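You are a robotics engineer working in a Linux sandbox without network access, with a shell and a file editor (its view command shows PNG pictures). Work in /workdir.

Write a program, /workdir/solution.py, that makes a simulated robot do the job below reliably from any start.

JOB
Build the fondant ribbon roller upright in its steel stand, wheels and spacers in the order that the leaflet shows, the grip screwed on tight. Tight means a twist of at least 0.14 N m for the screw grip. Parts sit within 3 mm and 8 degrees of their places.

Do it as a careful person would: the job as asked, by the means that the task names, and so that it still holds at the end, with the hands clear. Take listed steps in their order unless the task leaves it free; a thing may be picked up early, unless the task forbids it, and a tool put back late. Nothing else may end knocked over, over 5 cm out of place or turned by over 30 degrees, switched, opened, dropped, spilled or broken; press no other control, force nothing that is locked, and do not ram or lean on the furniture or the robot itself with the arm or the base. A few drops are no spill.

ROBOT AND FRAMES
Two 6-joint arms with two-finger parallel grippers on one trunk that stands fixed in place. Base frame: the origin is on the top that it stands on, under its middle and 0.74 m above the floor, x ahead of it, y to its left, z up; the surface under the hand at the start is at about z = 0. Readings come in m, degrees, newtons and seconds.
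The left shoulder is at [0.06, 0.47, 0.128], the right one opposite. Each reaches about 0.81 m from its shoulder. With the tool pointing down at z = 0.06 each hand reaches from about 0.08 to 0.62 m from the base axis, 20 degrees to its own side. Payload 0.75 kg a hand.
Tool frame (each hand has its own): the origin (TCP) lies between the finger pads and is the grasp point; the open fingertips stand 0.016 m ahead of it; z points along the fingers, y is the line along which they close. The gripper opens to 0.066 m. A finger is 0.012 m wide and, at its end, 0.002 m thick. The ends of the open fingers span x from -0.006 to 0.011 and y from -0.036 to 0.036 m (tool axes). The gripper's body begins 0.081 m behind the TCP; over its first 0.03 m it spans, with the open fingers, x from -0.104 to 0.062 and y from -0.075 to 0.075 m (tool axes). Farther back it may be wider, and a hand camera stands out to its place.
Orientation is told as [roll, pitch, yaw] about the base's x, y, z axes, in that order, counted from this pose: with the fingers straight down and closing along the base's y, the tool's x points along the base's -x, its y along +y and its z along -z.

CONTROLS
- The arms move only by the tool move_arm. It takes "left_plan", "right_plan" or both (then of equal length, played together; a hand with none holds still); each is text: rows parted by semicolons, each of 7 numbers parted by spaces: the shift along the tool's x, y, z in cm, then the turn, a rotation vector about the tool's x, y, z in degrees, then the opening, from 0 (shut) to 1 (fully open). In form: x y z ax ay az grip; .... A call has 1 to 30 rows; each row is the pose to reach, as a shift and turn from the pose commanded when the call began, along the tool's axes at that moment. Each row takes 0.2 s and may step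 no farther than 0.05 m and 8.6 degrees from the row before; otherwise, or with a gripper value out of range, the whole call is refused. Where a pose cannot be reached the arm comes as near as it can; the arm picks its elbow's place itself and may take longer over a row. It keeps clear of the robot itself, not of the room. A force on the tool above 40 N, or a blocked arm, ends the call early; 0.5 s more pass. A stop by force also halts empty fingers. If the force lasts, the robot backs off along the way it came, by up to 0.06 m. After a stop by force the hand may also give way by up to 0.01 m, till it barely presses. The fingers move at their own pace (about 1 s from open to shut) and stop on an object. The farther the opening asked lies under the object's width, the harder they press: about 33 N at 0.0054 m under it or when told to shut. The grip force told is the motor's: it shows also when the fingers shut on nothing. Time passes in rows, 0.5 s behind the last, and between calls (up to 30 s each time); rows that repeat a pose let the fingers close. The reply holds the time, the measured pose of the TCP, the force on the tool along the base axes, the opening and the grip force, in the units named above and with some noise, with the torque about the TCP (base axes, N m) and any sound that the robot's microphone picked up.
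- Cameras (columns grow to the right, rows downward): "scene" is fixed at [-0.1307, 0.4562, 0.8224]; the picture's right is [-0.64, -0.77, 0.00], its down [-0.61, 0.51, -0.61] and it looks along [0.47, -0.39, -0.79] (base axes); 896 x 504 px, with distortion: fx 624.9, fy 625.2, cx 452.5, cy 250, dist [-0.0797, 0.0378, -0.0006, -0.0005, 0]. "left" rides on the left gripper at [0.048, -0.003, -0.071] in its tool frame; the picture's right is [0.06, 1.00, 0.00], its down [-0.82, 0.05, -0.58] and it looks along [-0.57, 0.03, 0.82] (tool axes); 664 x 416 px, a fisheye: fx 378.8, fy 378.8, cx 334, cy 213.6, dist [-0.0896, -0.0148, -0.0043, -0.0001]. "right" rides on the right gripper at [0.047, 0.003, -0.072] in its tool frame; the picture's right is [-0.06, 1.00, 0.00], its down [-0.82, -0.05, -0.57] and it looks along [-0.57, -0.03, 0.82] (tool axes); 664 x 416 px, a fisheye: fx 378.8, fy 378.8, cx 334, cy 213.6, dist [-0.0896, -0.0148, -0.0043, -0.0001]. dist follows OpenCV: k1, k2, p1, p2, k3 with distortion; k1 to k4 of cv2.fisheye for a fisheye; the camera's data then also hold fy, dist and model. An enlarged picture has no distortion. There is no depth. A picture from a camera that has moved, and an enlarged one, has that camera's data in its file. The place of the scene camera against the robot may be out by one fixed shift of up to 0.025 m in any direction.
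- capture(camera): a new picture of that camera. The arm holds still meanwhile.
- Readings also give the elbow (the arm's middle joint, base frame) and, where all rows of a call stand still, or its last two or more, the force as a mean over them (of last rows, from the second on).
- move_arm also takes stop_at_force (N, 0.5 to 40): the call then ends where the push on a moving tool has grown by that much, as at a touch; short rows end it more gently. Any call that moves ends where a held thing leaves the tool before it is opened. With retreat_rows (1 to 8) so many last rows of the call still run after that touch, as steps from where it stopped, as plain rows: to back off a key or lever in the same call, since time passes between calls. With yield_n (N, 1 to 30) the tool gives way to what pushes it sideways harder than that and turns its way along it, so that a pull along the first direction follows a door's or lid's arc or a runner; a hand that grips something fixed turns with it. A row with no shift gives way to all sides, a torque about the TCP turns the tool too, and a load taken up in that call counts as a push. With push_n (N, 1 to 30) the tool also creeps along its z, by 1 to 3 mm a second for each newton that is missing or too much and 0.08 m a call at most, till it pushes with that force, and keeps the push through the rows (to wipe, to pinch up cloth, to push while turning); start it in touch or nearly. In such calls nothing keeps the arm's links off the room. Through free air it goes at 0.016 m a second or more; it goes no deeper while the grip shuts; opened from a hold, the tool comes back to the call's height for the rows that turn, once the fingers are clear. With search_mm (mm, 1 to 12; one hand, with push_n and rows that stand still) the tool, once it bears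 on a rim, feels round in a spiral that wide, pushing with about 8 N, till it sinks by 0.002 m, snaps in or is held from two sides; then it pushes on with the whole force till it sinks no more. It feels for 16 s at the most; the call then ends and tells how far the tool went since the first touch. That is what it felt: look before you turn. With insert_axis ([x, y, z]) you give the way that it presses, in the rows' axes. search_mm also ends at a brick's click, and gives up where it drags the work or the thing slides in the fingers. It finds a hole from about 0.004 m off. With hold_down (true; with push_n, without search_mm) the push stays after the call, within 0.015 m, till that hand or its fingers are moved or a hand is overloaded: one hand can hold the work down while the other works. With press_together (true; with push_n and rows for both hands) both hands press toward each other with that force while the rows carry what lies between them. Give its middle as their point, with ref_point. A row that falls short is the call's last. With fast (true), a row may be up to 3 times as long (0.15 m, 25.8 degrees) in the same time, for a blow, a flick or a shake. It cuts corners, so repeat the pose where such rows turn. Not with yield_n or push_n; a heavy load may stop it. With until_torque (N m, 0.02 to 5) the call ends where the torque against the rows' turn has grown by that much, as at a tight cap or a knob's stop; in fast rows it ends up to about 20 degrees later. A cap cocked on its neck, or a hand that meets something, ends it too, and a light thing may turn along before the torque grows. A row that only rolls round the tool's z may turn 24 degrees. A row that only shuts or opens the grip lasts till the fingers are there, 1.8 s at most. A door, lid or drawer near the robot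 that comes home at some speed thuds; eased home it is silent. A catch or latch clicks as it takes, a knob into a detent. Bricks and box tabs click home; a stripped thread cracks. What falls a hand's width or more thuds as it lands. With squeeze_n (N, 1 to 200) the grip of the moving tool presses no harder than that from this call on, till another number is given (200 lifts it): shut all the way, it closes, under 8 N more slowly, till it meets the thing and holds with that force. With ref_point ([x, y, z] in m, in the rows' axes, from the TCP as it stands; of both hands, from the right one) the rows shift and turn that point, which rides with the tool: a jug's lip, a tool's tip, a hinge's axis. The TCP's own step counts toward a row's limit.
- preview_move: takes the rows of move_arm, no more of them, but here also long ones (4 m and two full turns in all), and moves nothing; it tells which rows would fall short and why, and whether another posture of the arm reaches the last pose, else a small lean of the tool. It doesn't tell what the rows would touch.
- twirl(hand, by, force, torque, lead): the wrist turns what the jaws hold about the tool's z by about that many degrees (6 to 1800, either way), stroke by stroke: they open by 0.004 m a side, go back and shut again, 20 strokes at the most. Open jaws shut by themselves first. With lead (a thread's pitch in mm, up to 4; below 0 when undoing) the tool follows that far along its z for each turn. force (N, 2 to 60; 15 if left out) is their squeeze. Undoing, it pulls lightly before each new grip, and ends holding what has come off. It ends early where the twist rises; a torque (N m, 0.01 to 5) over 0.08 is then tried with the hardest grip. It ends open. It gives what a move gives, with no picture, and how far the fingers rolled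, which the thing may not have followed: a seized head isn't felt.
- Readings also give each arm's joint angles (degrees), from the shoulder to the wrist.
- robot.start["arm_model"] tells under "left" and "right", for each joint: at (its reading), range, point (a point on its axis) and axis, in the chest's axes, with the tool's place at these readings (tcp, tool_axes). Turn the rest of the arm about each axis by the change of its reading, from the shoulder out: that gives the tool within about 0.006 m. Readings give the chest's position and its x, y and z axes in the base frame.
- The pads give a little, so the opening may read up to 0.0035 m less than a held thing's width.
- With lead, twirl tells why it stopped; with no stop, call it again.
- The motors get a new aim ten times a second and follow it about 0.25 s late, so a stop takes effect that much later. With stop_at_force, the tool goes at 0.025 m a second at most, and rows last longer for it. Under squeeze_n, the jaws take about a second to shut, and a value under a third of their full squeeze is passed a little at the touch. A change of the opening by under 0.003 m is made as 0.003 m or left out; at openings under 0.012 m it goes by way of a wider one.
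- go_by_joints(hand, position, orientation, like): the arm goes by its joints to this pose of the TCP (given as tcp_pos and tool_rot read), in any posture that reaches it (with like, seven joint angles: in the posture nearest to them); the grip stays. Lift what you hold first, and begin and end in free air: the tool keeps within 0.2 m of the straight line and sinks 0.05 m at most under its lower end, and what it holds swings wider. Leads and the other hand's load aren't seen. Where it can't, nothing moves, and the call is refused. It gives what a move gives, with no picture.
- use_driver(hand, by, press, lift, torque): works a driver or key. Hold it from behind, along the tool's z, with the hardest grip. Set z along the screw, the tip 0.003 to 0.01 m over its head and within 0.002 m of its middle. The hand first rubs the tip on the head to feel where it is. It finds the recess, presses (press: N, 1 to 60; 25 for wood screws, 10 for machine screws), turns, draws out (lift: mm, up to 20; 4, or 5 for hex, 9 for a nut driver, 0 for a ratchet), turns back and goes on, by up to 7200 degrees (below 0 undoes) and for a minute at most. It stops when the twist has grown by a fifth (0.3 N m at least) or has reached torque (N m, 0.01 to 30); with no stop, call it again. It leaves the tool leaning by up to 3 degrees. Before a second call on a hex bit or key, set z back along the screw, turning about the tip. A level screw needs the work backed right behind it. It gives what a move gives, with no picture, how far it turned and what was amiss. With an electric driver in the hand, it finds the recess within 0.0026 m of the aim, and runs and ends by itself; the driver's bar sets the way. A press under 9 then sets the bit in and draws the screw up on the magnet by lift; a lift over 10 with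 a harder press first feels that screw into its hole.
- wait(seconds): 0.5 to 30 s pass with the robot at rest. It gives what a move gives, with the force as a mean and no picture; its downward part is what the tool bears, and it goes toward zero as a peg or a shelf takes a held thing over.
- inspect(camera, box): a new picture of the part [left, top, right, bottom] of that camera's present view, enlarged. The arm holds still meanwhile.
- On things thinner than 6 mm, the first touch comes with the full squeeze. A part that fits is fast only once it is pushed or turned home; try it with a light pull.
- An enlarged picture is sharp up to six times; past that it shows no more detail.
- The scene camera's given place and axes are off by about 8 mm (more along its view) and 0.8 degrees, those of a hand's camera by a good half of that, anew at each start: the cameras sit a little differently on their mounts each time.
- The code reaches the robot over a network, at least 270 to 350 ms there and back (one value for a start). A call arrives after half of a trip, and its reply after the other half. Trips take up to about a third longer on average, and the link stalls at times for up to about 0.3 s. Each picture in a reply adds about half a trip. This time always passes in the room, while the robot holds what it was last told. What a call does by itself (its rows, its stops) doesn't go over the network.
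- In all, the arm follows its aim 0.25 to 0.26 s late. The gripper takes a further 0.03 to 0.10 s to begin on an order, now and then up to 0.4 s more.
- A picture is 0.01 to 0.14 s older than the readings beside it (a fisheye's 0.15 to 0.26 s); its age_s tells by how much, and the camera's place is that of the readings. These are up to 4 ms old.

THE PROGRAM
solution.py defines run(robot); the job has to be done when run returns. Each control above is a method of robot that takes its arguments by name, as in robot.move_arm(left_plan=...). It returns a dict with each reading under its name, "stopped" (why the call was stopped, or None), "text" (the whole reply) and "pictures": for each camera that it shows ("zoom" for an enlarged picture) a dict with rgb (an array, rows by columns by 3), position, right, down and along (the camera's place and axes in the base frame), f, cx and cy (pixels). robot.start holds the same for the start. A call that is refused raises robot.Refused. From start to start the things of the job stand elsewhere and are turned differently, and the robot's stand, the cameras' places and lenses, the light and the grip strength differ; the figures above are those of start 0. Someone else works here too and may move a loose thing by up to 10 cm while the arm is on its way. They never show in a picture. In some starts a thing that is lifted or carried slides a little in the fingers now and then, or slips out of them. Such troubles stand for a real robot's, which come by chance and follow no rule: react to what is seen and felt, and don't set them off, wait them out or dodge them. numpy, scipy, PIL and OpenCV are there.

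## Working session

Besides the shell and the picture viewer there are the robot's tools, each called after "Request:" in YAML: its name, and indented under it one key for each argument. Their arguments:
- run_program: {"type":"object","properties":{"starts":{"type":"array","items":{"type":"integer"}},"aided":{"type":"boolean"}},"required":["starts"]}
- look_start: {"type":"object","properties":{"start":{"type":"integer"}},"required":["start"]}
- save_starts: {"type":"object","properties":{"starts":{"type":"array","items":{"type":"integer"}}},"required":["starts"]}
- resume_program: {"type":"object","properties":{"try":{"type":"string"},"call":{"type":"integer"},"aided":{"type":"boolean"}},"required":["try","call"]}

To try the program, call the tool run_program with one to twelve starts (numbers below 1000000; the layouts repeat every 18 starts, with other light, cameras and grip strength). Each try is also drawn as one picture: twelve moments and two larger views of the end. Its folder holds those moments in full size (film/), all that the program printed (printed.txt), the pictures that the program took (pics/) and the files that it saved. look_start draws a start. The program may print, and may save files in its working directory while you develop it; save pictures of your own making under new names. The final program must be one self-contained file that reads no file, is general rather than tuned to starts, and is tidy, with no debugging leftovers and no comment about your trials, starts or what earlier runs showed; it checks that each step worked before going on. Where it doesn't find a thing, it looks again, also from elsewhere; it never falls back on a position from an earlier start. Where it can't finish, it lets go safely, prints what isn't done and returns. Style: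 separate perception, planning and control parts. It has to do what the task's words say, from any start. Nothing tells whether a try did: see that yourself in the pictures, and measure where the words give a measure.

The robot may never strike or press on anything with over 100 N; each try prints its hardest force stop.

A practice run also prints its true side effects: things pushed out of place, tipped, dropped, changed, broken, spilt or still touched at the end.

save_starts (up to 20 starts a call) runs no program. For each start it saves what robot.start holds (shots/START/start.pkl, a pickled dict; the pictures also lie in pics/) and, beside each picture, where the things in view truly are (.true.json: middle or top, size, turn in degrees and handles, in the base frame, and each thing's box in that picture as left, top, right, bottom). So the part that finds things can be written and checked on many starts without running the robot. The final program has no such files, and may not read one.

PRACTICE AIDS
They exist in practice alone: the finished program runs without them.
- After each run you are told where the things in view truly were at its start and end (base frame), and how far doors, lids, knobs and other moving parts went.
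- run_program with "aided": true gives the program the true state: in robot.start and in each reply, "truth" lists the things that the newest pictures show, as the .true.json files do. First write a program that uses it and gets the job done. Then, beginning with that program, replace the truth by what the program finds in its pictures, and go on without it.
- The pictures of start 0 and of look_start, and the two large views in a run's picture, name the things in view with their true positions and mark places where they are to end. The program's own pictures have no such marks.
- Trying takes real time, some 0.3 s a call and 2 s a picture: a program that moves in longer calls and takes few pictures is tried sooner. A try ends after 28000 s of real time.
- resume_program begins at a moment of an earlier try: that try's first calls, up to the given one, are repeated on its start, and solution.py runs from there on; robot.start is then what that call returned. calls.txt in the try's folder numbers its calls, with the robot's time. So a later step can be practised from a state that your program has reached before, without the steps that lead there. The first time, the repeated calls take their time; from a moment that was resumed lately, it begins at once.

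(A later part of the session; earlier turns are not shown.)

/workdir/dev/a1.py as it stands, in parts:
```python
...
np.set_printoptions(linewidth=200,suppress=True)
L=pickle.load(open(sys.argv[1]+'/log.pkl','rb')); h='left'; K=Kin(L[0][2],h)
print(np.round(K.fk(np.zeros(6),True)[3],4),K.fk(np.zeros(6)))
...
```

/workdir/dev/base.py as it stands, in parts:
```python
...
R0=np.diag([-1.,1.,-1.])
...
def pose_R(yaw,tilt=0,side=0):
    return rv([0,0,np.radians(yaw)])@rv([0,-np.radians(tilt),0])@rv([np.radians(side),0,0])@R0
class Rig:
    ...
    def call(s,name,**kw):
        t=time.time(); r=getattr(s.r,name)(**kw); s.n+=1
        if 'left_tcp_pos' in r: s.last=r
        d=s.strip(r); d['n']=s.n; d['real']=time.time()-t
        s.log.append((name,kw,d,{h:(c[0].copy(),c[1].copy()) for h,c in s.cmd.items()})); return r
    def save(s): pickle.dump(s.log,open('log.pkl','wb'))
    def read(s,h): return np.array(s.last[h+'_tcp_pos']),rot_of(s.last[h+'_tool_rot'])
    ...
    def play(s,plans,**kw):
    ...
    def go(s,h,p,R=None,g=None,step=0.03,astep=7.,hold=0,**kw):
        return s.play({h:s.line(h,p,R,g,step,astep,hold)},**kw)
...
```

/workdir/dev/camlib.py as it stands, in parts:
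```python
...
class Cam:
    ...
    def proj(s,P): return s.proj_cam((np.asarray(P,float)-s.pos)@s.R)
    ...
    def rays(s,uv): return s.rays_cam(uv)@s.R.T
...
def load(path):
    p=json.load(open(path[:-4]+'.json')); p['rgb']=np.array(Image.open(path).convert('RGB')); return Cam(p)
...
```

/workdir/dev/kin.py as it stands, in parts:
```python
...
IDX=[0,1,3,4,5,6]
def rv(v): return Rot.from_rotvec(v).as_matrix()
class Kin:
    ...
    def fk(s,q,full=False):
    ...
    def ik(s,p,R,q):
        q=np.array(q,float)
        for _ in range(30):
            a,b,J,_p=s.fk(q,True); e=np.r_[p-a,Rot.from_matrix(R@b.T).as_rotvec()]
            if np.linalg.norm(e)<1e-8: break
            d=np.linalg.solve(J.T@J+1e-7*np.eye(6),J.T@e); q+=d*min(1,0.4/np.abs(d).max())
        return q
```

```bash
cd /workdir/dev && cat > e2.py <<'EOF'
def solve(K,h,p,R):
    sh=K.pt[1]; w=p-R[:,2]*0.1997; d=w-sh; az=np.arctan2(d[1],d[0]); r=np.hypot(d[0],d[1]); L=np.hypot(r,d[2])
    l1=np.hypot(.0596,.3); l2=.3001
    if L>l1+l2-0.004: return None
    a=np.arctan2(r,d[2])-np.arccos((l1*l1+L*L-l2*l2)/(2*l1*L)); b=np.pi-np.arccos((l1*l1+l2*l2-L*L)/(2*l1*l2))
    off=np.arctan2(.0596,.3); q2=a-off; q4=b+off
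    Rf=rv([0,0,az])@rv([0,q2+q4,0]); M=Rf.T@R
    q6=np.arccos(M[2,2]); q5=np.arctan2(M[1,2],M[0,2]); q7=np.arctan2(M[2,1],-M[2,0])
    s=-1 if h=='left' else 1
    q=np.array([s*az,q2,q4,s*q5,q6,s*q7])
    if (q<K.lim[:,0]+0.05).any() or (q>K.lim[:,1]-0.05).any() or q6<0.3: return None
    return q
def jpath(K,q0,q1,g):
    n=1
    while True:
        ps=[K.fk(q0+(q1-q0)*k/n) for k in range(n+1)]
        if all(np.linalg.norm(a[0]-b[0])<0.04 and Rot.from_matrix(a[1].T@b[1]).magnitude()<np.radians(8) for a,b in zip(ps,ps[1:])): return [(p,R,g) for p,R in ps[1:]]
        n+=1
def run(robot):
    g=Rig(robot); rng=np.random.default_rng(1)
    T=robot.start['truth']; 
    if isinstance(T,dict): T=T['things']
    Ks={h:Kin(robot.start,h) for h in ('left','right')}
    wh=np.mean([t['centre'] for t in T if t['name'].endswith('wheel')],0); sp=np.mean([t['centre'] for t in T if t['name'].endswith(('spacer','washer'))],0)
    park={'left':(np.array([.3,.5,.3]),pose_R(0)),'right':(np.array([.3,-.5,.3]),pose_R(0))}
    def to(h,p,R):
        K=Ks[h]; q0=solve(K,h,*g.cmd[h]); q1=solve(K,h,p,R)
        g.play({h:jpath(K,q0,q1,1.)+[(p,R,1.)]})
    for h in ('left','right'):
        g.go(h,g.cmd[h][0]*[1,1,0]+[0,0,.28]); to(h,*park[h])
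    for h in ('left','right'):
        K=Ks[h]; n=0; last=solve(K,h,*g.cmd[h])
        while n<26:
            tgt=(wh if h=='left' else sp)*0.7+(sp if h=='left' else wh)*0.3+np.r_[rng.uniform(-.03,.03,2),0]
            R=pose_R(rng.uniform(-170,170),rng.uniform(-25,35),rng.uniform(-12,12))
            a=R@np.array([-.57,0,.82]); a/=np.linalg.norm(a)
            p=tgt-a*(rng.uniform(0.2,0.26)/-a[2]); q=solve(K,h,p,R)
            if q is None or p[0]>0.42 or p[0]<0.1: continue
            path=jpath(K,last,q,1.)
            if min(x[0][2] for x in path)<0.222 or max(x[0][0] for x in path)>0.44 or min(x[0][0] for x in path)<0.1: continue
            to(h,p,R); last=q; n+=1
            g.call('capture',camera=h)
            if n%4==0:
                c=robot.start['pictures']['scene']; X=g.read(h)[0]-g.read(h)[1][:,2]*0.08-c['position']
                u=c['cx']+c['f']*(X@c['right'])/(X@c['along']); v=c['cy']+c['f']*(X@c['down'])/(X@c['along']); s=c['f']*0.15/(X@c['along'])
                box=[int(max(0,u-s)),int(max(0,v-s)),int(min(896,u+s)),int(min(504,v+s))]
                if box[2]-box[0]>40 and box[3]-box[1]>40: g.call('inspect',camera='scene',box=box)
        to(h,*park[h])
    g.save()
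EOF
cat base.py kin.py e2.py > ../solution.py; python3 - <<'EOF'
import pickle
exec(open('../solution.py').read())
st=pickle.load(open('../shots/2/start.pkl','rb'))
for h in ('left','right'):
    K=Kin(st,h)
    for R in (pose_R(30,20,10),pose_R(-100,-20,5)):
        p=np.array([.3,.2 if h=='left' else -.2,.2]); q=solve(K,h,p,R); print(np.degrees(q), K.fk(q)[0]-p, Rot.from_matrix(K.fk(q)[1].T@R).magnitude())
EOF
```

```text
[ 59.17678736   5.98076193  90.78431558 -19.8688493   93.35962435
  91.54310415] [2.92617428e-05 1.64536793e-04 3.64362988e-05] 0.0012593318018282596
[ 57.71136498   7.17627783  88.80319206 -17.1612903   95.44199252
 -43.08930813] [-5.55875773e-05  9.39779924e-05 -4.36942498e-06] 0.001253952232401549
[ 46.0244639  -12.99076917 112.37137947   4.95601462  58.83281933
  12.5070771 ] [-3.12247258e-05 -1.34243158e-05 -4.21869681e-05] 0.0011703944800161878
[ 44.30906407 -11.51434139 110.50871041   8.33721045  61.9726243
 142.50311767] [ 4.91504502e-06 -1.20006980e-04 -7.24081555e-05] 0.0011697246220598418
```

Request:
run_program:
  starts: [2,7,13]
  aided: true

```text
start 2: the program crashed; ended at 6 s after 3 calls; force stops 0; side effects: none; picture: runs/004_start2/film.png
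truly, at the start (base frame, m): roller spindle middle [0.196, 0.143, 0.077], turned -33.0 degrees; washer middle [0.371, -0.027, 0.022], turned -93.0 degrees; edge wheel middle [0.383, 0.192, 0.023], turned -86.0 degrees; narrow spacer middle [0.236, -0.081, 0.023], turned -93.0 degrees; stitch wheel middle [0.287, 0.269, 0.023], turned -86.0 degrees; medium spacer middle [0.305, -0.023, 0.025], turned -93.0 degrees; stitch wheel middle [0.466, 0.282, 0.023], turned -86.0 degrees; narrow spacer middle [0.302, -0.085, 0.023], turned -93.0 degrees; edge wheel middle [0.293, 0.185, 0.023], turned -86.0 degrees; wide spacer middle [0.368, -0.089, 0.03], turned -93.0 degrees; wavy wheel middle [0.377, 0.275, 0.023], turned -86.0 degrees; washer middle [0.24, -0.019, 0.022], turned -93.0 degrees; screw grip middle [0.447, 0.034, 0.015], turned 124.0 degrees; centre rod middle [0.296, -0.209, 0.099], turned 90.0 degrees; spacer peg board middle [0.34, -0.056, 0.015], turned -93.0 degrees; short dowel straw middle [0.25, -0.209, 0.049], turned 90.0 degrees
truly, at the end (base frame, m): roller spindle middle [0.196, 0.143, 0.077], turned -33.0 degrees; washer middle [0.371, -0.027, 0.022], turned -93.0 degrees; edge wheel middle [0.383, 0.192, 0.023], turned -86.0 degrees; narrow spacer middle [0.236, -0.081, 0.023], turned -93.0 degrees; stitch wheel middle [0.287, 0.269, 0.023], turned -86.0 degrees; medium spacer middle [0.305, -0.023, 0.025], turned -93.0 degrees; stitch wheel middle [0.466, 0.282, 0.023], turned -86.0 degrees; narrow spacer middle [0.302, -0.085, 0.023], turned -93.0 degrees; edge wheel middle [0.293, 0.185, 0.023], turned -86.0 degrees; wide spacer middle [0.368, -0.089, 0.03], turned -93.0 degrees; wavy wheel middle [0.377, 0.275, 0.023], turned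 -86.0 degrees; washer middle [0.24, -0.019, 0.022], turned -93.0 degrees; screw grip middle [0.447, 0.034, 0.015], turned 124.0 degrees; centre rod middle [0.296, -0.209, 0.099], turned 90.0 degrees; spacer peg board middle [0.34, -0.056, 0.015], turned -93.0 degrees; short dowel straw middle [0.25, -0.209, 0.049], turned 90.0 degrees
Traceback (most recent call last):
  File "solution.py", line 105, in run
    g.go(h,g.cmd[h][0]*[1,1,0]+[0,0,.28]); to(h,*park[h])
                                           ~~^^^^^^^^^^^^
  File "solution.py", line 103, in to
    g.play({h:jpath(K,q0,q1,1.)+[(p,R,1.)]})
              ~~~~~^^^^^^^^^^^^
  File "solution.py", line 91, in jpath
    ps=[K.fk(q0+(q1-q0)*k/n) for k in range(n+1)]
                 ~~^~~
TypeError: unsupported operand type(s) for -: 'float' and 'NoneType'

start 7: the program crashed; ended at 5 s after 3 calls; force stops 0; side effects: none; picture: runs/004_start7/film.png
truly, at the start (base frame, m): roller spindle middle [0.24, 0.082, 0.077], turned -28.0 degrees; washer middle [0.395, 0.005, 0.022], turned -87.0 degrees; edge wheel middle [0.335, 0.25, 0.023], turned -91.0 degrees; narrow spacer middle [0.267, -0.064, 0.023], turned -87.0 degrees; stitch wheel middle [0.247, 0.336, 0.023], turned -91.0 degrees; medium spacer middle [0.329, 0.002, 0.025], turned -87.0 degrees; stitch wheel middle [0.427, 0.332, 0.023], turned -91.0 degrees; narrow spacer middle [0.333, -0.06, 0.023], turned -87.0 degrees; edge wheel middle [0.245, 0.253, 0.023], turned -91.0 degrees; wide spacer middle [0.399, -0.056, 0.03], turned -87.0 degrees; wavy wheel middle [0.337, 0.334, 0.023], turned -91.0 degrees; washer middle [0.263, -0.002, 0.022], turned -87.0 degrees; screw grip middle [0.45, 0.153, 0.015], turned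 66.0 degrees; centre rod middle [0.296, -0.159, 0.099], turned 90.0 degrees; short dowel straw middle [0.25, -0.159, 0.049], turned 90.0 degrees; long dowel straw middle [0.296, -0.205, 0.067], turned 90.0 degrees
truly, at the end (base frame, m): roller spindle middle [0.24, 0.082, 0.077], turned -28.0 degrees; washer middle [0.395, 0.005, 0.022], turned -87.0 degrees; edge wheel middle [0.335, 0.25, 0.023], turned -91.0 degrees; narrow spacer middle [0.267, -0.064, 0.023], turned -87.0 degrees; stitch wheel middle [0.247, 0.336, 0.023], turned -91.0 degrees; medium spacer middle [0.329, 0.002, 0.025], turned -87.0 degrees; stitch wheel middle [0.427, 0.332, 0.023], turned -91.0 degrees; narrow spacer middle [0.333, -0.06, 0.023], turned -87.0 degrees; edge wheel middle [0.245, 0.253, 0.023], turned -91.0 degrees; wide spacer middle [0.399, -0.056, 0.03], turned -87.0 degrees; wavy wheel middle [0.337, 0.334, 0.023], turned -91.0 degrees; washer middle [0.263, -0.002, 0.022], turned -87.0 degrees; screw grip middle [0.45, 0.153, 0.015], turned 66.0 degrees; centre rod middle [0.296, -0.159, 0.099], turned 90.0 degrees; short dowel straw middle [0.25, -0.159, 0.049], turned 90.0 degrees; long dowel straw middle [0.296, -0.205, 0.067], turned 90.0 degrees
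Traceback (most recent call last):
  File "solution.py", line 105, in run
    g.go(h,g.cmd[h][0]*[1,1,0]+[0,0,.28]); to(h,*park[h])
                                           ~~^^^^^^^^^^^^
  File "solution.py", line 103, in to
    g.play({h:jpath(K,q0,q1,1.)+[(p,R,1.)]})
              ~~~~~^^^^^^^^^^^^
  File "solution.py", line 91, in jpath
    ps=[K.fk(q0+(q1-q0)*k/n) for k in range(n+1)]
                 ~~^~~
TypeError: unsupported operand type(s) for -: 'float' and 'NoneType'

start 13: the program crashed; ended at 1 s after 1 calls; force stops 0; side effects: none; picture: runs/004_start13/film.png
truly, at the start (base frame, m): roller spindle middle [0.433, 0.104, 0.087], turned 11.0 degrees; washer middle [0.336, -0.156, 0.022], turned -87.0 degrees; edge wheel middle [0.306, 0.091, 0.023], turned -96.0 degrees; narrow spacer middle [0.207, -0.224, 0.023], turned -87.0 degrees; stitch wheel middle [0.225, 0.183, 0.023], turned -96.0 degrees; medium spacer middle [0.27, -0.16, 0.025], turned -87.0 degrees; stitch wheel middle [0.404, 0.166, 0.023], turned -96.0 degrees; narrow spacer middle [0.273, -0.221, 0.023], turned -87.0 degrees; edge wheel middle [0.217, 0.1, 0.023], turned -96.0 degrees; wide spacer middle [0.339, -0.218, 0.03], turned -87.0 degrees; wavy wheel middle [0.314, 0.175, 0.023], turned -96.0 degrees; washer middle [0.204, -0.163, 0.022], turned -87.0 degrees; screw grip middle [0.135, -0.252, 0.015], turned 164.0 degrees; centre rod middle [0.246, -0.309, 0.099], turned 90.0 degrees; long dowel straw middle [0.246, -0.355, 0.067], turned 90.0 degrees; wheel peg board middle [0.31, 0.133, 0.018], turned -96.0 degrees
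truly, at the end (base frame, m): roller spindle middle [0.433, 0.104, 0.087], turned 11.0 degrees; washer middle [0.336, -0.156, 0.022], turned -87.0 degrees; edge wheel middle [0.306, 0.091, 0.023], turned -96.0 degrees; narrow spacer middle [0.207, -0.224, 0.023], turned -87.0 degrees; stitch wheel middle [0.225, 0.183, 0.023], turned -96.0 degrees; medium spacer middle [0.27, -0.16, 0.025], turned -87.0 degrees; stitch wheel middle [0.404, 0.166, 0.023], turned -96.0 degrees; narrow spacer middle [0.273, -0.221, 0.023], turned -87.0 degrees; edge wheel middle [0.217, 0.1, 0.023], turned -96.0 degrees; wide spacer middle [0.339, -0.218, 0.03], turned -87.0 degrees; wavy wheel middle [0.314, 0.175, 0.023], turned -96.0 degrees; washer middle [0.204, -0.163, 0.022], turned -87.0 degrees; screw grip middle [0.135, -0.252, 0.015], turned 164.0 degrees; centre rod middle [0.246, -0.309, 0.099], turned 90.0 degrees; long dowel straw middle [0.246, -0.355, 0.067], turned 90.0 degrees; long dowel straw middle [0.246, -0.401, 0.067], turned 90.0 degrees
Traceback (most recent call last):
  File "solution.py", line 105, in run
    g.go(h,g.cmd[h][0]*[1,1,0]+[0,0,.28]); to(h,*park[h])
                                           ~~^^^^^^^^^^^^
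  File "solution.py", line 103, in to
    g.play({h:jpath(K,q0,q1,1.)+[(p,R,1.)]})
              ~~~~~^^^^^^^^^^^^
  File "solution.py", line 91, in jpath
    ps=[K.fk(q0+(q1-q0)*k/n) for k in range(n+1)]
                 ~~^~~
TypeError: unsupported operand type(s) for -: 'float' and 'NoneType'
```

```bash
cd /workdir; ls -la --time-style=full-iso runs/ runs/*start2 runs/*start7 runs/*start13; ls runs/*start2/pics | head -30
```

```text
runs/:
total 28
drwxr-xr-x 7 agent agent 4096 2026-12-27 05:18:38.648675068 +0000 .
drwxr-xr-x 7 agent agent 4096 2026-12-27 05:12:59.820660777 +0000 ..
drwxr-xr-x 4 agent agent 4096 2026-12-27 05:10:14.268653794 +0000 002_start9
drwxr-xr-x 4 agent agent 4096 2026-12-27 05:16:41.040670108 +0000 003_start9
drwxr-xr-x 4 agent agent 4096 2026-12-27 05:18:53.436675692 +0000 004_start13
drwxr-xr-x 4 agent agent 4096 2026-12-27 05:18:58.476675904 +0000 004_start2
drwxr-xr-x 4 agent agent 4096 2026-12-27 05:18:57.680675871 +0000 004_start7

runs/004_start13:
total 1028
drwxr-xr-x 4 agent agent    4096 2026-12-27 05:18:53.436675692 +0000 .
drwxr-xr-x 7 agent agent    4096 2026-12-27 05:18:38.648675068 +0000 ..
-rw-r--r-- 1 agent agent      17 1970-01-01 00:00:00.000000000 +0000 calls.txt
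drwxr-xr-x 2 agent agent    4096 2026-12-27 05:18:53.424675691 +0000 film
-rw-r--r-- 1 agent agent 1017974 1970-01-01 00:00:00.000000000 +0000 film.png
drwxr-xr-x 2 agent agent    4096 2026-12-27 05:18:39.202337910 +0000 pics
-rw-r--r-- 1 agent agent     704 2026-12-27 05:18:41.408675185 +0000 printed.txt
-rw-r--r-- 1 agent agent    6949 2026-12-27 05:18:38.651691876 +0000 solution.py

runs/004_start2:
total 1160
drwxr-xr-x 4 agent agent    4096 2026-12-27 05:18:58.476675904 +0000 .
drwxr-xr-x 7 agent agent    4096 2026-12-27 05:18:38.648675068 +0000 ..
-rw-r--r-- 1 agent agent      51 1970-01-01 00:00:00.000000000 +0000 calls.txt
drwxr-xr-x 2 agent agent    4096 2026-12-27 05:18:58.468675904 +0000 film
-rw-r--r-- 1 agent agent 1152755 1970-01-01 00:00:00.000000000 +0000 film.png
drwxr-xr-x 2 agent agent    4096 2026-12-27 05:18:38.352511852 +0000 pics
-rw-r--r-- 1 agent agent     704 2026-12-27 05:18:46.088675382 +0000 printed.txt
-rw-r--r-- 1 agent agent    6949 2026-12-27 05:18:37.720072850 +0000 solution.py

runs/004_start7:
total 1156
drwxr-xr-x 4 agent agent    4096 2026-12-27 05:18:57.680675871 +0000 .
drwxr-xr-x 7 agent agent    4096 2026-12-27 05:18:38.648675068 +0000 ..
-rw-r--r-- 1 agent agent      51 1970-01-01 00:00:00.000000000 +0000 calls.txt
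drwxr-xr-x 2 agent agent    4096 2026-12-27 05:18:57.672675871 +0000 film
-rw-r--r-- 1 agent agent 1149002 1970-01-01 00:00:00.000000000 +0000 film.png
drwxr-xr-x 2 agent agent    4096 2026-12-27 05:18:37.827886987 +0000 pics
-rw-r--r-- 1 agent agent     704 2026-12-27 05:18:45.072675339 +0000 printed.txt
-rw-r--r-- 1 agent agent    6949 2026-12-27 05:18:37.256319068 +0000 solution.py
000_left.json
000_left.png
000_right.json
000_right.png
000_scene.json
000_scene.png
```

```bash
cd /workdir/dev && python3 - <<'EOF'
s=open('e2.py').read()
s=s.replace("q0=solve(K,h,*g.cmd[h]); q1","q0=K.ik(*g.cmd[h],np.radians(g.last[h+'_joint angles'])[IDX]); q1")
s=s.replace("        g.go(h,g.cmd[h][0]*[1,1,0]+[0,0,.28]); to(h,*park[h])","        sh=Ks[h].pt[1]; p=g.cmd[h][0]; d=(p-sh)*[1,1,0]; to(h,sh*[1,1,0]+d/np.linalg.norm(d)*0.36+[0,0,.32],pose_R(0)); to(h,*park[h])")
open('e2.py','w').write(s)
EOF
cat base.py kin.py e2.py > ../solution.py
```

```text
(no output)
```

Request:
run_program:
  starts: [2,7,13]
  aided: true

```text
start 2: the program ran to its end; ended at 218 s after 122 calls; force stops 0; side effects: none; picture: runs/005_start2/film.png
truly, at the start (base frame, m): roller spindle middle [0.196, 0.143, 0.077], turned -33.0 degrees; washer middle [0.371, -0.027, 0.022], turned -93.0 degrees; edge wheel middle [0.383, 0.192, 0.023], turned -86.0 degrees; narrow spacer middle [0.236, -0.081, 0.023], turned -93.0 degrees; stitch wheel middle [0.287, 0.269, 0.023], turned -86.0 degrees; medium spacer middle [0.305, -0.023, 0.025], turned -93.0 degrees; stitch wheel middle [0.466, 0.282, 0.023], turned -86.0 degrees; narrow spacer middle [0.302, -0.085, 0.023], turned -93.0 degrees; edge wheel middle [0.293, 0.185, 0.023], turned -86.0 degrees; wide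 spacer middle [0.368, -0.089, 0.03], turned -93.0 degrees; wavy wheel middle [0.377, 0.275, 0.023], turned -86.0 degrees; washer middle [0.24, -0.019, 0.022], turned -93.0 degrees; screw grip middle [0.447, 0.034, 0.015], turned 124.0 degrees; centre rod middle [0.296, -0.209, 0.099], turned 90.0 degrees; spacer peg board middle [0.34, -0.056, 0.015], turned -93.0 degrees; short dowel straw middle [0.25, -0.209, 0.049], turned 90.0 degrees
truly, at the end (base frame, m): roller spindle middle [0.196, 0.143, 0.077], turned -33.0 degrees; washer middle [0.371, -0.027, 0.022], turned -93.0 degrees; edge wheel middle [0.383, 0.192, 0.023], turned -86.0 degrees; narrow spacer middle [0.236, -0.081, 0.023], turned -93.0 degrees; stitch wheel middle [0.287, 0.269, 0.023], turned -86.0 degrees; medium spacer middle [0.305, -0.023, 0.025], turned -93.0 degrees; stitch wheel middle [0.466, 0.282, 0.023], turned -86.0 degrees; narrow spacer middle [0.302, -0.085, 0.023], turned -93.0 degrees; edge wheel middle [0.293, 0.185, 0.023], turned -86.0 degrees; wide spacer middle [0.368, -0.089, 0.03], turned -93.0 degrees; wavy wheel middle [0.377, 0.275, 0.023], turned -86.0 degrees; washer middle [0.24, -0.019, 0.022], turned -93.0 degrees; screw grip middle [0.447, 0.034, 0.015], turned 124.0 degrees; pinstriped tier middle [0.358, -0.54, 0.054], turned -90.0 degrees; long dowel straw middle [0.296, -0.347, 0.067], turned 90.0 degrees; long dowel straw middle [0.25, -0.347, 0.067], turned 90.0 degrees

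start 7: the program ran to its end; ended at 219 s after 122 calls; force stops 0; side effects: none; picture: runs/005_start7/film.png
truly, at the start (base frame, m): roller spindle middle [0.24, 0.082, 0.077], turned -28.0 degrees; washer middle [0.395, 0.005, 0.022], turned -87.0 degrees; edge wheel middle [0.335, 0.25, 0.023], turned -91.0 degrees; narrow spacer middle [0.267, -0.064, 0.023], turned -87.0 degrees; stitch wheel middle [0.247, 0.336, 0.023], turned -91.0 degrees; medium spacer middle [0.329, 0.002, 0.025], turned -87.0 degrees; stitch wheel middle [0.427, 0.332, 0.023], turned -91.0 degrees; narrow spacer middle [0.333, -0.06, 0.023], turned -87.0 degrees; edge wheel middle [0.245, 0.253, 0.023], turned -91.0 degrees; wide spacer middle [0.399, -0.056, 0.03], turned -87.0 degrees; wavy wheel middle [0.337, 0.334, 0.023], turned -91.0 degrees; washer middle [0.263, -0.002, 0.022], turned -87.0 degrees; screw grip middle [0.45, 0.153, 0.015], turned 66.0 degrees; centre rod middle [0.296, -0.159, 0.099], turned 90.0 degrees; short dowel straw middle [0.25, -0.159, 0.049], turned 90.0 degrees; long dowel straw middle [0.296, -0.205, 0.067], turned 90.0 degrees
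truly, at the end (base frame, m): roller spindle middle [0.24, 0.082, 0.077], turned -28.0 degrees; washer middle [0.395, 0.005, 0.022], turned -87.0 degrees; edge wheel middle [0.335, 0.25, 0.023], turned -91.0 degrees; narrow spacer middle [0.267, -0.064, 0.023], turned -87.0 degrees; stitch wheel middle [0.247, 0.336, 0.023], turned -91.0 degrees; medium spacer middle [0.329, 0.002, 0.025], turned -87.0 degrees; stitch wheel middle [0.427, 0.332, 0.023], turned -91.0 degrees; narrow spacer middle [0.333, -0.06, 0.023], turned -87.0 degrees; edge wheel middle [0.245, 0.253, 0.023], turned -91.0 degrees; wide spacer middle [0.399, -0.056, 0.03], turned -87.0 degrees; wavy wheel middle [0.337, 0.334, 0.023], turned -91.0 degrees; washer middle [0.263, -0.002, 0.022], turned -87.0 degrees; screw grip middle [0.45, 0.153, 0.015], turned 66.0 degrees; pinstriped tier middle [0.358, -0.49, 0.054], turned -90.0 degrees; screw ring middle [0.303, 0.487, 0.013], turned 90.0 degrees; nozzle cover middle [0.303, 0.417, 0.021], turned 90.0 degrees

start 13: the program ran to its end; ended at 241 s after 125 calls; force stops 0; side effects: none; picture: runs/005_start13/film.png
truly, at the start (base frame, m): roller spindle middle [0.433, 0.104, 0.087], turned 11.0 degrees; washer middle [0.336, -0.156, 0.022], turned -87.0 degrees; edge wheel middle [0.306, 0.091, 0.023], turned -96.0 degrees; narrow spacer middle [0.207, -0.224, 0.023], turned -87.0 degrees; stitch wheel middle [0.225, 0.183, 0.023], turned -96.0 degrees; medium spacer middle [0.27, -0.16, 0.025], turned -87.0 degrees; stitch wheel middle [0.404, 0.166, 0.023], turned -96.0 degrees; narrow spacer middle [0.273, -0.221, 0.023], turned -87.0 degrees; edge wheel middle [0.217, 0.1, 0.023], turned -96.0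 degrees; wide spacer middle [0.339, -0.218, 0.03], turned -87.0 degrees; wavy wheel middle [0.314, 0.175, 0.023], turned -96.0 degrees; washer middle [0.204, -0.163, 0.022], turned -87.0 degrees; screw grip middle [0.135, -0.252, 0.015], turned 164.0 degrees; centre rod middle [0.246, -0.309, 0.099], turned 90.0 degrees; long dowel straw middle [0.246, -0.355, 0.067], turned 90.0 degrees; wheel peg board middle [0.31, 0.133, 0.018], turned -96.0 degrees
truly, at the end (base frame, m): roller spindle middle [0.433, 0.104, 0.087], turned 11.0 degrees; washer middle [0.336, -0.156, 0.022], turned -87.0 degrees; edge wheel middle [0.306, 0.091, 0.023], turned -96.0 degrees; narrow spacer middle [0.207, -0.224, 0.023], turned -87.0 degrees; stitch wheel middle [0.225, 0.183, 0.023], turned -96.0 degrees; medium spacer middle [0.27, -0.16, 0.025], turned -87.0 degrees; stitch wheel middle [0.404, 0.166, 0.023], turned -96.0 degrees; narrow spacer middle [0.273, -0.221, 0.023], turned -87.0 degrees; edge wheel middle [0.217, 0.1, 0.023], turned -96.0 degrees; wide spacer middle [0.339, -0.218, 0.03], turned -87.0 degrees; wavy wheel middle [0.314, 0.175, 0.023], turned -96.0 degrees; washer middle [0.204, -0.163, 0.022], turned -87.0 degrees; screw grip middle [0.135, -0.252, 0.015], turned 164.0 degrees; long dowel straw middle [0.246, -0.447, 0.067], turned 90.0 degrees; long dowel straw middle [0.2, -0.447, 0.067], turned 90.0 degrees; long dowel straw middle [0.246, -0.401, 0.067], turned 90.0 degrees
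```

```bash
cd /workdir; cat runs/005*/printed.txt; ls runs/005*start2/pics | grep -v json | paste -sd' '
```

```text
000_left.png 000_right.png 000_scene.png 008_left.png 010_left.png 013_left.png 015_left.png 016_zoom.png 019_left.png 021_left.png 024_left.png 027_left.png 028_zoom.png 031_left.png 034_left.png 036_left.png 039_left.png 040_zoom.png 042_left.png 045_left.png 047_left.png 050_left.png 051_zoom.png 053_left.png 056_left.png 058_left.png 061_left.png 062_zoom.png 065_left.png 067_left.png 070_left.png 073_left.png 074_zoom.png 076_left.png 079_left.png 083_right.png 085_right.png 087_right.png 090_right.png 091_zoom.png 093_right.png 095_right.png 098_right.png 101_right.png 102_zoom.png 104_right.png 107_right.png 109_right.png 111_right.png 112_zoom.png 115_right.png 117_right.png 120_right.png 122_right.png 123_zoom.png 125_right.png 127_right.png 130_right.png 132_right.png 133_zoom.png 135_right.png 138_right.png 140_right.png 142_right.png 143_zoom.png 145_right.png 147_right.png
```

```bash
cd /workdir/dev; cat > mont.py <<'EOF'
import sys
from PIL import Image, ImageDraw
out=sys.argv[1]; cols=int(sys.argv[2]); w=int(sys.argv[3]); fs=sys.argv[4:]
ims=[Image.open(f).convert('RGB') for f in fs]
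h=max(int(w*i.height/i.width) for i in ims)
M=Image.new('RGB',(w*cols,h*((len(ims)+cols-1)//cols)))
for k,(i,f) in enumerate(zip(ims,fs)):
    i=i.resize((w,int(w*i.height/i.width)),Image.LANCZOS); ImageDraw.Draw(i).text((3,3),f.split('/')[-1],fill=(255,0,0)); M.paste(i,((k%cols)*w,(k//cols)*h))
M.save(out)
EOF
python3 mont.py /tmp/a.png 4 400 ../runs/005_start7/pics/*zoom.png; python3 mont.py /tmp/b.png 4 400 $(ls ../runs/005_start7/pics/*left.png | head -12);  ls -la --time-style=full-iso ../runs/005*/printed.txt ../runs/005*/film.png
```

```text
-rw-r--r-- 1 agent agent 1705229 1970-01-01 00:00:00.000000000 +0000 ../runs/005_start13/film.png
-rw-r--r-- 1 agent agent       0 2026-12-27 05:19:55.566035979 +0000 ../runs/005_start13/printed.txt
-rw-r--r-- 1 agent agent 1571611 1970-01-01 00:00:00.000000000 +0000 ../runs/005_start2/film.png
-rw-r--r-- 1 agent agent       0 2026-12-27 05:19:54.570296177 +0000 ../runs/005_start2/printed.txt
-rw-r--r-- 1 agent agent 1572064 1970-01-01 00:00:00.000000000 +0000 ../runs/005_start7/film.png
-rw-r--r-- 1 agent agent       0 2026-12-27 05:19:53.008315830 +0000 ../runs/005_start7/printed.txt
```

View /tmp/a.png

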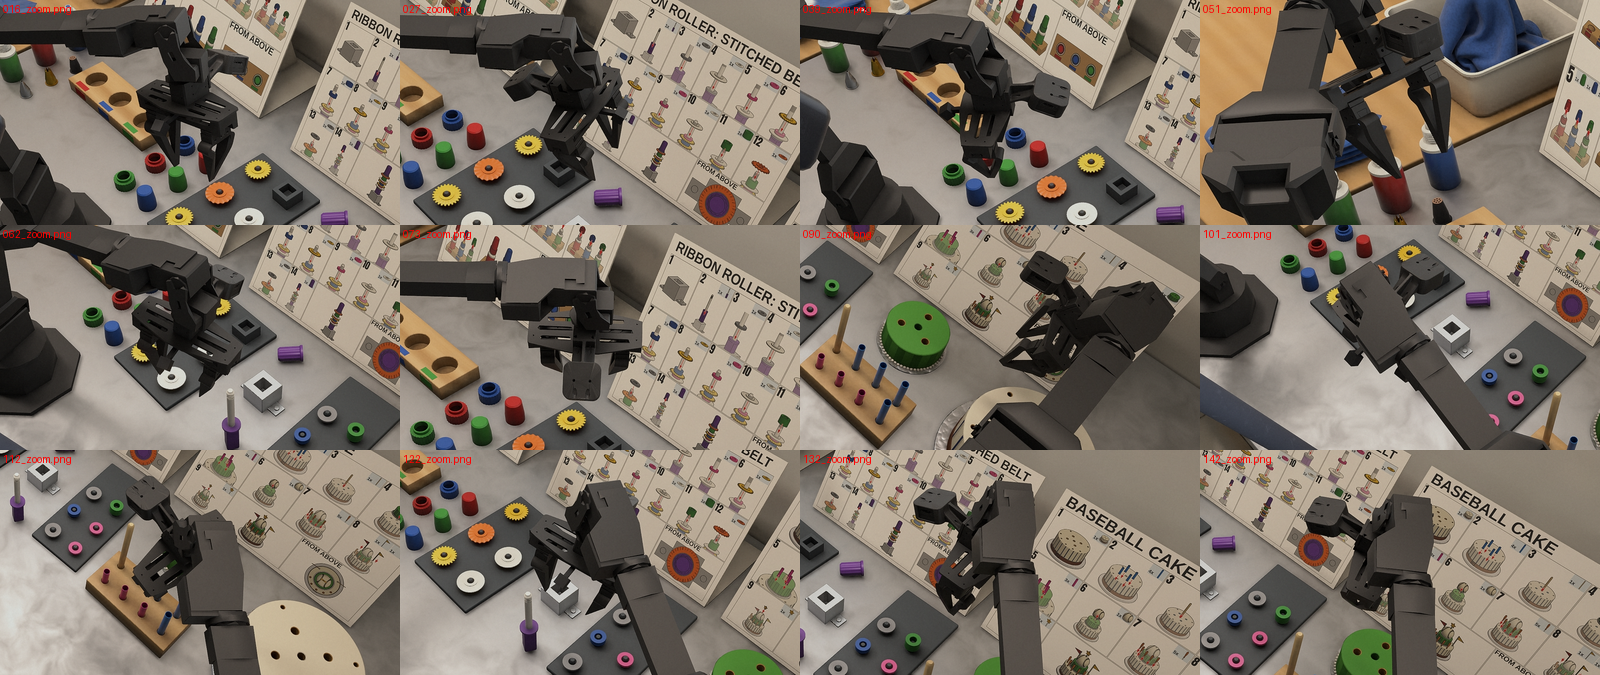

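View /tmp/b.png

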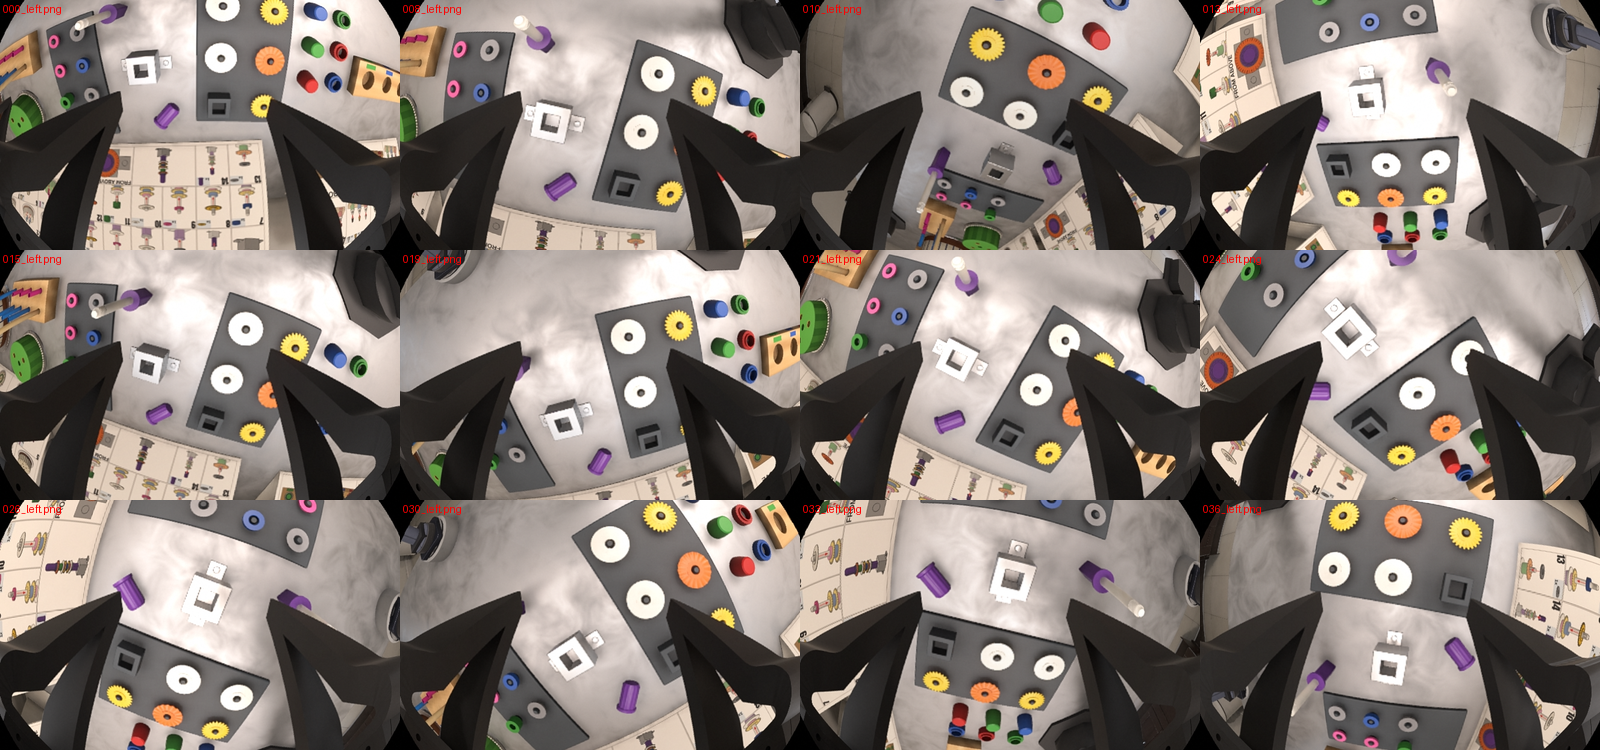

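```bash
cd /workdir/dev; cat > pnp.py <<'EOF'
import sys,pickle,glob
from camlib import *
from scipy.optimize import least_squares
np.set_printoptions(linewidth=200,suppress=True)
GEO={'edge wheel':(.026,.023,.001),'stitch wheel':(.0232,.023,.001),'wavy wheel':(.025,.023,.0015),'washer':(.017,.022,.002),'narrow spacer':(.014,.0225,.0025),'medium spacer':(.014,.025,.005),'wide spacer':(.014,.0295,.0095)}
HUE={'stitch wheel':24,'wavy wheel':9,'narrow spacer':167,'medium spacer':110,'wide spacer':55}
def coarse(c,rings):
    hsv=cv2.cvtColor(cv2.GaussianBlur(c.rgb,(0,0),1),cv2.COLOR_RGB2HSV).astype(int); bl={}
    for n,hh in HUE.items():
        m=((np.abs((hsv[...,0]-hh+90)%180-90)<(7 if n[0] in 'sw' and 'wheel' in n else 14))&(hsv[...,1]>85)&(hsv[...,2]>50)).astype(np.uint8)
        k,l,st,ce=cv2.connectedComponentsWithStats(m); bl[n]=c.rays(ce[1:][st[1:,4]>40]) if k>1 else np.zeros((0,3))
    best=(0,np.eye(3)); D=[(t['name'],(np.array(t['centre'])-c.pos)/np.linalg.norm(np.array(t['centre'])-c.pos)) for t in rings if t['name'] in HUE]
    pairs=[(d,b) for n,d in D for b in bl[n] if d@b>np.cos(.2)]
    for i in range(len(pairs)):
        for j in range(i):
            if pairs[i][0]@pairs[j][0]>.9999: continue
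            R=Rot.align_vectors([pairs[i][0],pairs[j][0]],[pairs[i][1],pairs[j][1]])[0]
            if R.magnitude()>.2: continue
            R=R.as_matrix(); sc=sum(max(0,1-np.linalg.norm(d-R@b)/.03) for d,b in pairs)
            if sc>best[0]: best=(sc,R)
    c.R=best[1]@c.R
def edges(c,img,rings,w):
    out=[]; a=np.linspace(0,2*np.pi,48,endpoint=False); e=np.stack([np.cos(a),np.sin(a),0*a],1)
    for k,t in enumerate(rings):
        r,z,hh=GEO[t['name']]; C=np.array([*t['centre'][:2],z]); v=c.pos-C
        if (C-c.pos)@c.R[:,2]<0.05 or v[2]/np.linalg.norm(v)<.5: continue
        off=e*r+np.outer(-np.sign(e@v-r),[0,0,hh]); u=c.proj(C+off); tg=c.proj(C+off+np.cross([0,0,1],e)*1e-4)-u; n=np.stack([tg[:,1],-tg[:,0]],1); n/=np.linalg.norm(n,axis=1,keepdims=True); n*=np.sign(np.sum(n*(u-c.proj(C)),1))[:,None]
        s=np.arange(-w,w+.01,.25); S=(u[:,None]+n[:,None]*s[None,:,None]).astype(np.float32)
        pr=cv2.remap(img,S[...,0],S[...,1],cv2.INTER_CUBIC); g=np.linalg.norm(np.gradient(pr,axis=1),axis=2); i=g.argmax(1)
        fin=cv2.remap(FING,S[...,0],S[...,1],cv2.INTER_NEAREST,borderValue=1).max(1)>0
        ok=(i>0)&(i<len(s)-1)&(g.max(1)>1.2)&~fin
        if ok.sum()<20: continue
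        for j in np.flatnonzero(ok):
            y0,y1,y2=g[j,i[j]-1:i[j]+2]; d=s[i[j]]+.125*(y0-y2)/(y0-2*y1+y2-1e-9)
            out.append((k,*off[j]+[0,0,z],*(u[j]+n[j]*d),*n[j]))
    return np.array(out)
res=[]
for run in sys.argv[1:]:
    L=pickle.load(open(run+'/log.pkl','rb')); T=L[0][2]['truth']; T=T['things'] if isinstance(T,dict) else T
    rings=[t for t in T if t['name'] in GEO]; CEN=np.array([[*t['centre'][:2],0] for t in rings])
    for h in ('left','right'):
        fs=sorted(glob.glob(run+f'/pics/*_{h}.png'))[1:]; idx=[i for i,l in enumerate(L) if l[0]=='capture' and l[1]['camera']==h]
        mx=np.max([np.array(Image.open(f)).max(2) for f in fs],0); FING=cv2.dilate((mx<75).astype(np.uint8),np.ones((5,5),np.uint8))
        for f,i in zip(fs,idx):
            c=load(f); R0,p0=c.R.copy(),c.pos.copy(); coarse(c,rings); img=cv2.GaussianBlur(c.rgb.astype(np.float32),(0,0),.7)
            for w in (9,6,4,3,2,2):
                E=edges(c,img,rings,w)
                if len(E)<60: break
                Ra,pa=c.R.copy(),c.pos.copy()
                def fn(x):
                    c.R=Rot.from_rotvec(x[:3]).as_matrix()@Ra; c.pos=pa+x[3:]
                    return np.r_[np.sum((c.proj(CEN[E[:,0].astype(int)]+E[:,1:4])-E[:,4:6])*E[:,6:8],1),(c.pos-p0)/.03]
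                r=least_squares(fn,np.zeros(6),loss='soft_l1',f_scale=.5,x_scale=.001); e=fn(r.x)
            if len(E)<60: continue
            d=L[i-1][2]; nr=len(set(E[:,0]))
            dr=Rot.from_matrix(R0.T@c.R).as_rotvec()
            res.append(dict(run=run,h=h,f=f,q=d[h+'_joint angles'],read=(p0,R0),true=(c.pos.copy(),c.R.copy()),nr=nr,rms=np.median(np.abs(e)),E=E,CEN=CEN,d=d,prev=L[i-2][2],start=L[0][2],cmd=L[i][3][h],J=r.jac))
            if 'start7' in run: print(f[-13:-4],nr,round(np.median(np.abs(e)),2),'dp',np.round((c.pos-p0)*1e3,1),'dR base',np.round(np.degrees(R0@dr),2),'q',np.array(d[h+'_joint angles'])[[0,1,3,4,5,6]])
pickle.dump(res,open('pnp.pkl','wb'))
EOF
python3 pnp.py ../runs/005_start*
```

```text
/008_left 8 0.5 dp [-8.2  3.1 -1.1] dR base [-2.29 -0.49 -3.7 ] q [ 43.1  17.1  64.6  18.4 114.3  63.8]
/010_left 8 0.53 dp [-0.7  3.7 -3.1] dR base [-0.55 -2.73 -4.01] q [ 13.6 -19.7 107.5   7.9  98.7 -52.6]
/013_left 8 0.35 dp [-12.3  -3.8   1.1] dR base [-1.67 -0.78 -4.24] q [ 58.7  20.3  51.6   4.3 101.1 144.9]
/015_left 9 0.47 dp [-11.9   4.7  -3. ] dR base [-1.55 -1.75 -4.17] q [ 51.2 -13.2  95.6  10.9  94.5  67.2]
/019_left 5 0.54 dp [-6.9  5.9 -2.5] dR base [-2.24 -0.31 -4.06] q [ 50.8   3.5  79.2  10.8 115.7  39.6]
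/021_left 11 0.44 dp [-12.2   4.   -0.7] dR base [-2.54 -1.38 -3.66] q [ 41.2  15.1  63.   22.3 112.2  77. ]
/024_left 7 0.41 dp [-11.9  -0.    0.7] dR base [-2.09 -0.77 -3.98] q [ 48.7  14.8  71.   11.5  99.1 103.8]
/026_left 9 0.42 dp [-8.8 -7.9  0.5] dR base [-0.93 -1.27 -4.17] q [ 50.   14.7  71.3   2.2  80.2 161. ]
/030_left 7 0.55 dp [ 1.   8.5 -4. ] dR base [-2.77  0.41 -3.93] q [ 40.5  14.8  70.3   8.8 118.7   9.3]
/033_left 6 0.37 dp [-8.1 -5.6 -0. ] dR base [-1.63 -0.51 -4.08] q [ 48.5  27.4  49.2   3.   99.9 154.3]
/036_left 11 0.59 dp [ 0.4  4.1 -3.9] dR base [-1.58 -0.28 -4.24] q [ 40.6  18.7  61.4 -10.2 119.7 -44.6]
/038_left 9 0.47 dp [-6.3  4.5 -5.2] dR base [-0.74 -1.68 -4.35] q [ 56.7 -20.6 107.3  -4.1  94.8  14.4]
/042_left 6 0.36 dp [-13.   -2.8   1.1] dR base [-1.63 -0.5  -4.39] q [ 58.   15.2  66.1   1.3  95.5 134.9]
/045_left 11 0.67 dp [-4.4  2.8 -4.9] dR base [-1.13 -2.37 -4.19] q [ 36.  -10.8  97.3  -0.1 101.5 -37.3]
/047_left 5 0.39 dp [ 0.1  8.5 -1.8] dR base [ 1.66 -3.2  -3.22] q [ -41.   -36.8  124.5   21.1   99.9 -108.3]
/050_left 5 0.29 dp [ 0.4  9.4 -4.9] dR base [ 1.26 -3.46 -3.21] q [ -52.4   -7.6   96.1   18.5  112.9 -119.9]
/053_left 5 0.31 dp [ 0.8  7.3 -3.8] dR base [ 0.68 -3.76 -3.16] q [ -43.8    5.9   77.2   18.6  116.8 -129.6]
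/056_left 7 0.48 dp [-12.3   6.5  -3.5] dR base [-1.7  -1.29 -4.44] q [ 58.7 -10.6  93.    7.   98.9  67.1]
/058_left 5 0.36 dp [-12.   -5.8  -0.9] dR base [-1.5  -0.57 -4.24] q [ 54.1  18.8  60.7   5.1  99.8 142.4]
/061_left 6 0.39 dp [-14.5   4.3  -1. ] dR base [-1.64  0.   -4.4 ] q [ 72.8  11.4  71.5   2.  105.1  94.6]
/064_left 10 0.41 dp [-11.2   1.6  -0. ] dR base [-1.82 -0.28 -4.05] q [ 54.9  11.7  73.3   7.5 101.9  90.1]
/067_left 11 0.56 dp [-0.7  0.5  0.4] dR base [-0.31 -3.26 -3.83] q [  7.3  -7.   89.3   7.6 100.7 -96.3]
/069_left 11 0.53 dp [ 0.4 -0.4 -3.3] dR base [-1.49 -1.84 -4.12] q [ 24.2  12.8  73.6  -1.8 104.6 -92.8]
/071_left 7 0.46 dp [-0.2 -3.4 -1. ] dR base [-0.55 -0.94 -4.5 ] q [ 42.    8.2  83.1 -17.8  91.5 -88.2]
/075_left 9 0.57 dp [ 2.9  1.7 -4.6] dR base [-1.33  0.28 -4.41] q [ 43.   20.3  55.  -21.1 120.4 -77.6]
/078_left 5 0.41 dp [-3.6  9.  -4.3] dR base [ 1.58 -3.41 -3.07] q [-46.  -38.8 125.8  19.8 106.9 -95.5]
082_right 8 0.46 dp [-0.5 10.6 -9.9] dR base [ 0.77 -4.18 -2.95] q [ 84.5  30.1  39.8  -6.2 109.1  62.7]
084_right 6 0.45 dp [  2.8   4.9 -12.7] dR base [-1.6   0.3  -0.75] q [  2.6  -5.1  94.8  26.5  88.5 -99.9]
087_right 6 0.43 dp [ 1.7 10.1 -4.3] dR base [-0.56 -2.9  -2.06] q [64.2  1.5 87.1  6.2 80.3 14.4]
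093_right 11 0.31 dp [-1.7 11.5 -6.4] dR base [-0.86 -3.09 -2.97] q [ 57.6  30.9  38.7   3.3 116.5 -14.8]
095_right 6 0.65 dp [-14.8  -5.8 -19.1] dR base [ 3.04 -6.76 -2.49] q [ 80.6  30.8  39.2  -0.6 107.1  68.4]
097_right 7 0.88 dp [31.3 15.3 39.9] dR base [-6.04  2.58  0.87] q [ 43.4  -4.9  92.1  12.6  82.6 -30.9]
100_right 8 0.45 dp [ 1.9 10.1 -7.3] dR base [ 0.7  -3.97 -2.65] q [ 84.1  27.8  48.4  -7.8 101.3  73.8]
106_right 9 0.36 dp [-1.6 11.7 -6.9] dR base [-0.49 -3.83 -2.78] q [ 66.   14.9  59.8   2.5 107.   15.8]
109_right 10 0.62 dp [-2.6 -3.3 -9.3] dR base [ 2.25 -2.03 -2.05] q [ 55.1  15.3  67.5  -3.8  85.  -65.7]
111_right 6 0.56 dp [ -3.9  -1.3 -12.8] dR base [ 0.83 -3.29 -1.8 ] q [ 45.4 -29.6 111.3   5.2  80.2 -39. ]
114_right 6 0.89 dp [32.9 -6.9 67.7] dR base [-6.92  2.36  1.52] q [ 28.6 -28.1 110.1  18.9  87.5 -48.5]
116_right 6 0.76 dp [28.3 -0.7 35. ] dR base [-5.7   0.74  1.42] q [ 20.    3.2  86.7  24.1  91.2 -74.9]
119_right 7 0.71 dp [22.8  2.1 55.1] dR base [-3.61  2.    0.7 ] q [ 68.5 -20.1 106.3   4.9  77.4  25.2]
121_right 8 0.35 dp [ 2.3 11.2 -8. ] dR base [-1.26 -3.03 -2.81] q [63.6 24.2 52.6 12.2 98.8 46.2]
127_right 6 0.75 dp [ 58.2 -40.5  31.5] dR base [-1.38  1.81  5.31] q [ 36.1 -49.  125.5  15.9  83.6 -30.5]
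129_right 8 0.37 dp [ 1.2 10.1 -3.7] dR base [-1.44 -2.02 -1.95] q [ 43.4   2.6  82.9   8.   87.2 -43.4]
131_right 11 0.39 dp [-2.3 10.9 -4. ] dR base [-1.59 -2.09 -2.67] q [ 42.4  19.4  54.5   8.6 103.9 -53. ]
135_right 6 0.38 dp [-0.  12.6 -9. ] dR base [-1.38 -3.67 -2.74] q [ 66.3  21.9  54.8   9.8 101.   49.2]
137_right 8 0.39 dp [ 1.1  8.9 -8.9] dR base [-0.44 -3.29 -3.23] q [76.9 37.3 33.3  3.5 97.2 95. ]
139_right 7 0.4 dp [ -0.6   0.6 -11. ] dR base [ 1.04 -3.85 -2.07] q [63.2 22.6 59.9  9.  96.4 31.5]
141_right 8 0.46 dp [ 0.5  9.3 -3.4] dR base [-1.51 -1.39 -2.1 ] q [ 37.7   6.3  74.1   5.6  88.8 -71. ]
147_right 7 0.48 dp [-1.6  9.  -9.2] dR base [ 1.31 -4.31 -2.65] q [ 87.7  30.6  45.8 -11.2  96.4  79.5]/workdir/dev/pnp.py:17: UserWarning: Optimal rotation is not uniquely or poorly defined for the given sets of vectors.
  R=Rot.align_vectors([pairs[i][0],pairs[j][0]],[pairs[i][1],pairs[j][1]])[0]
```

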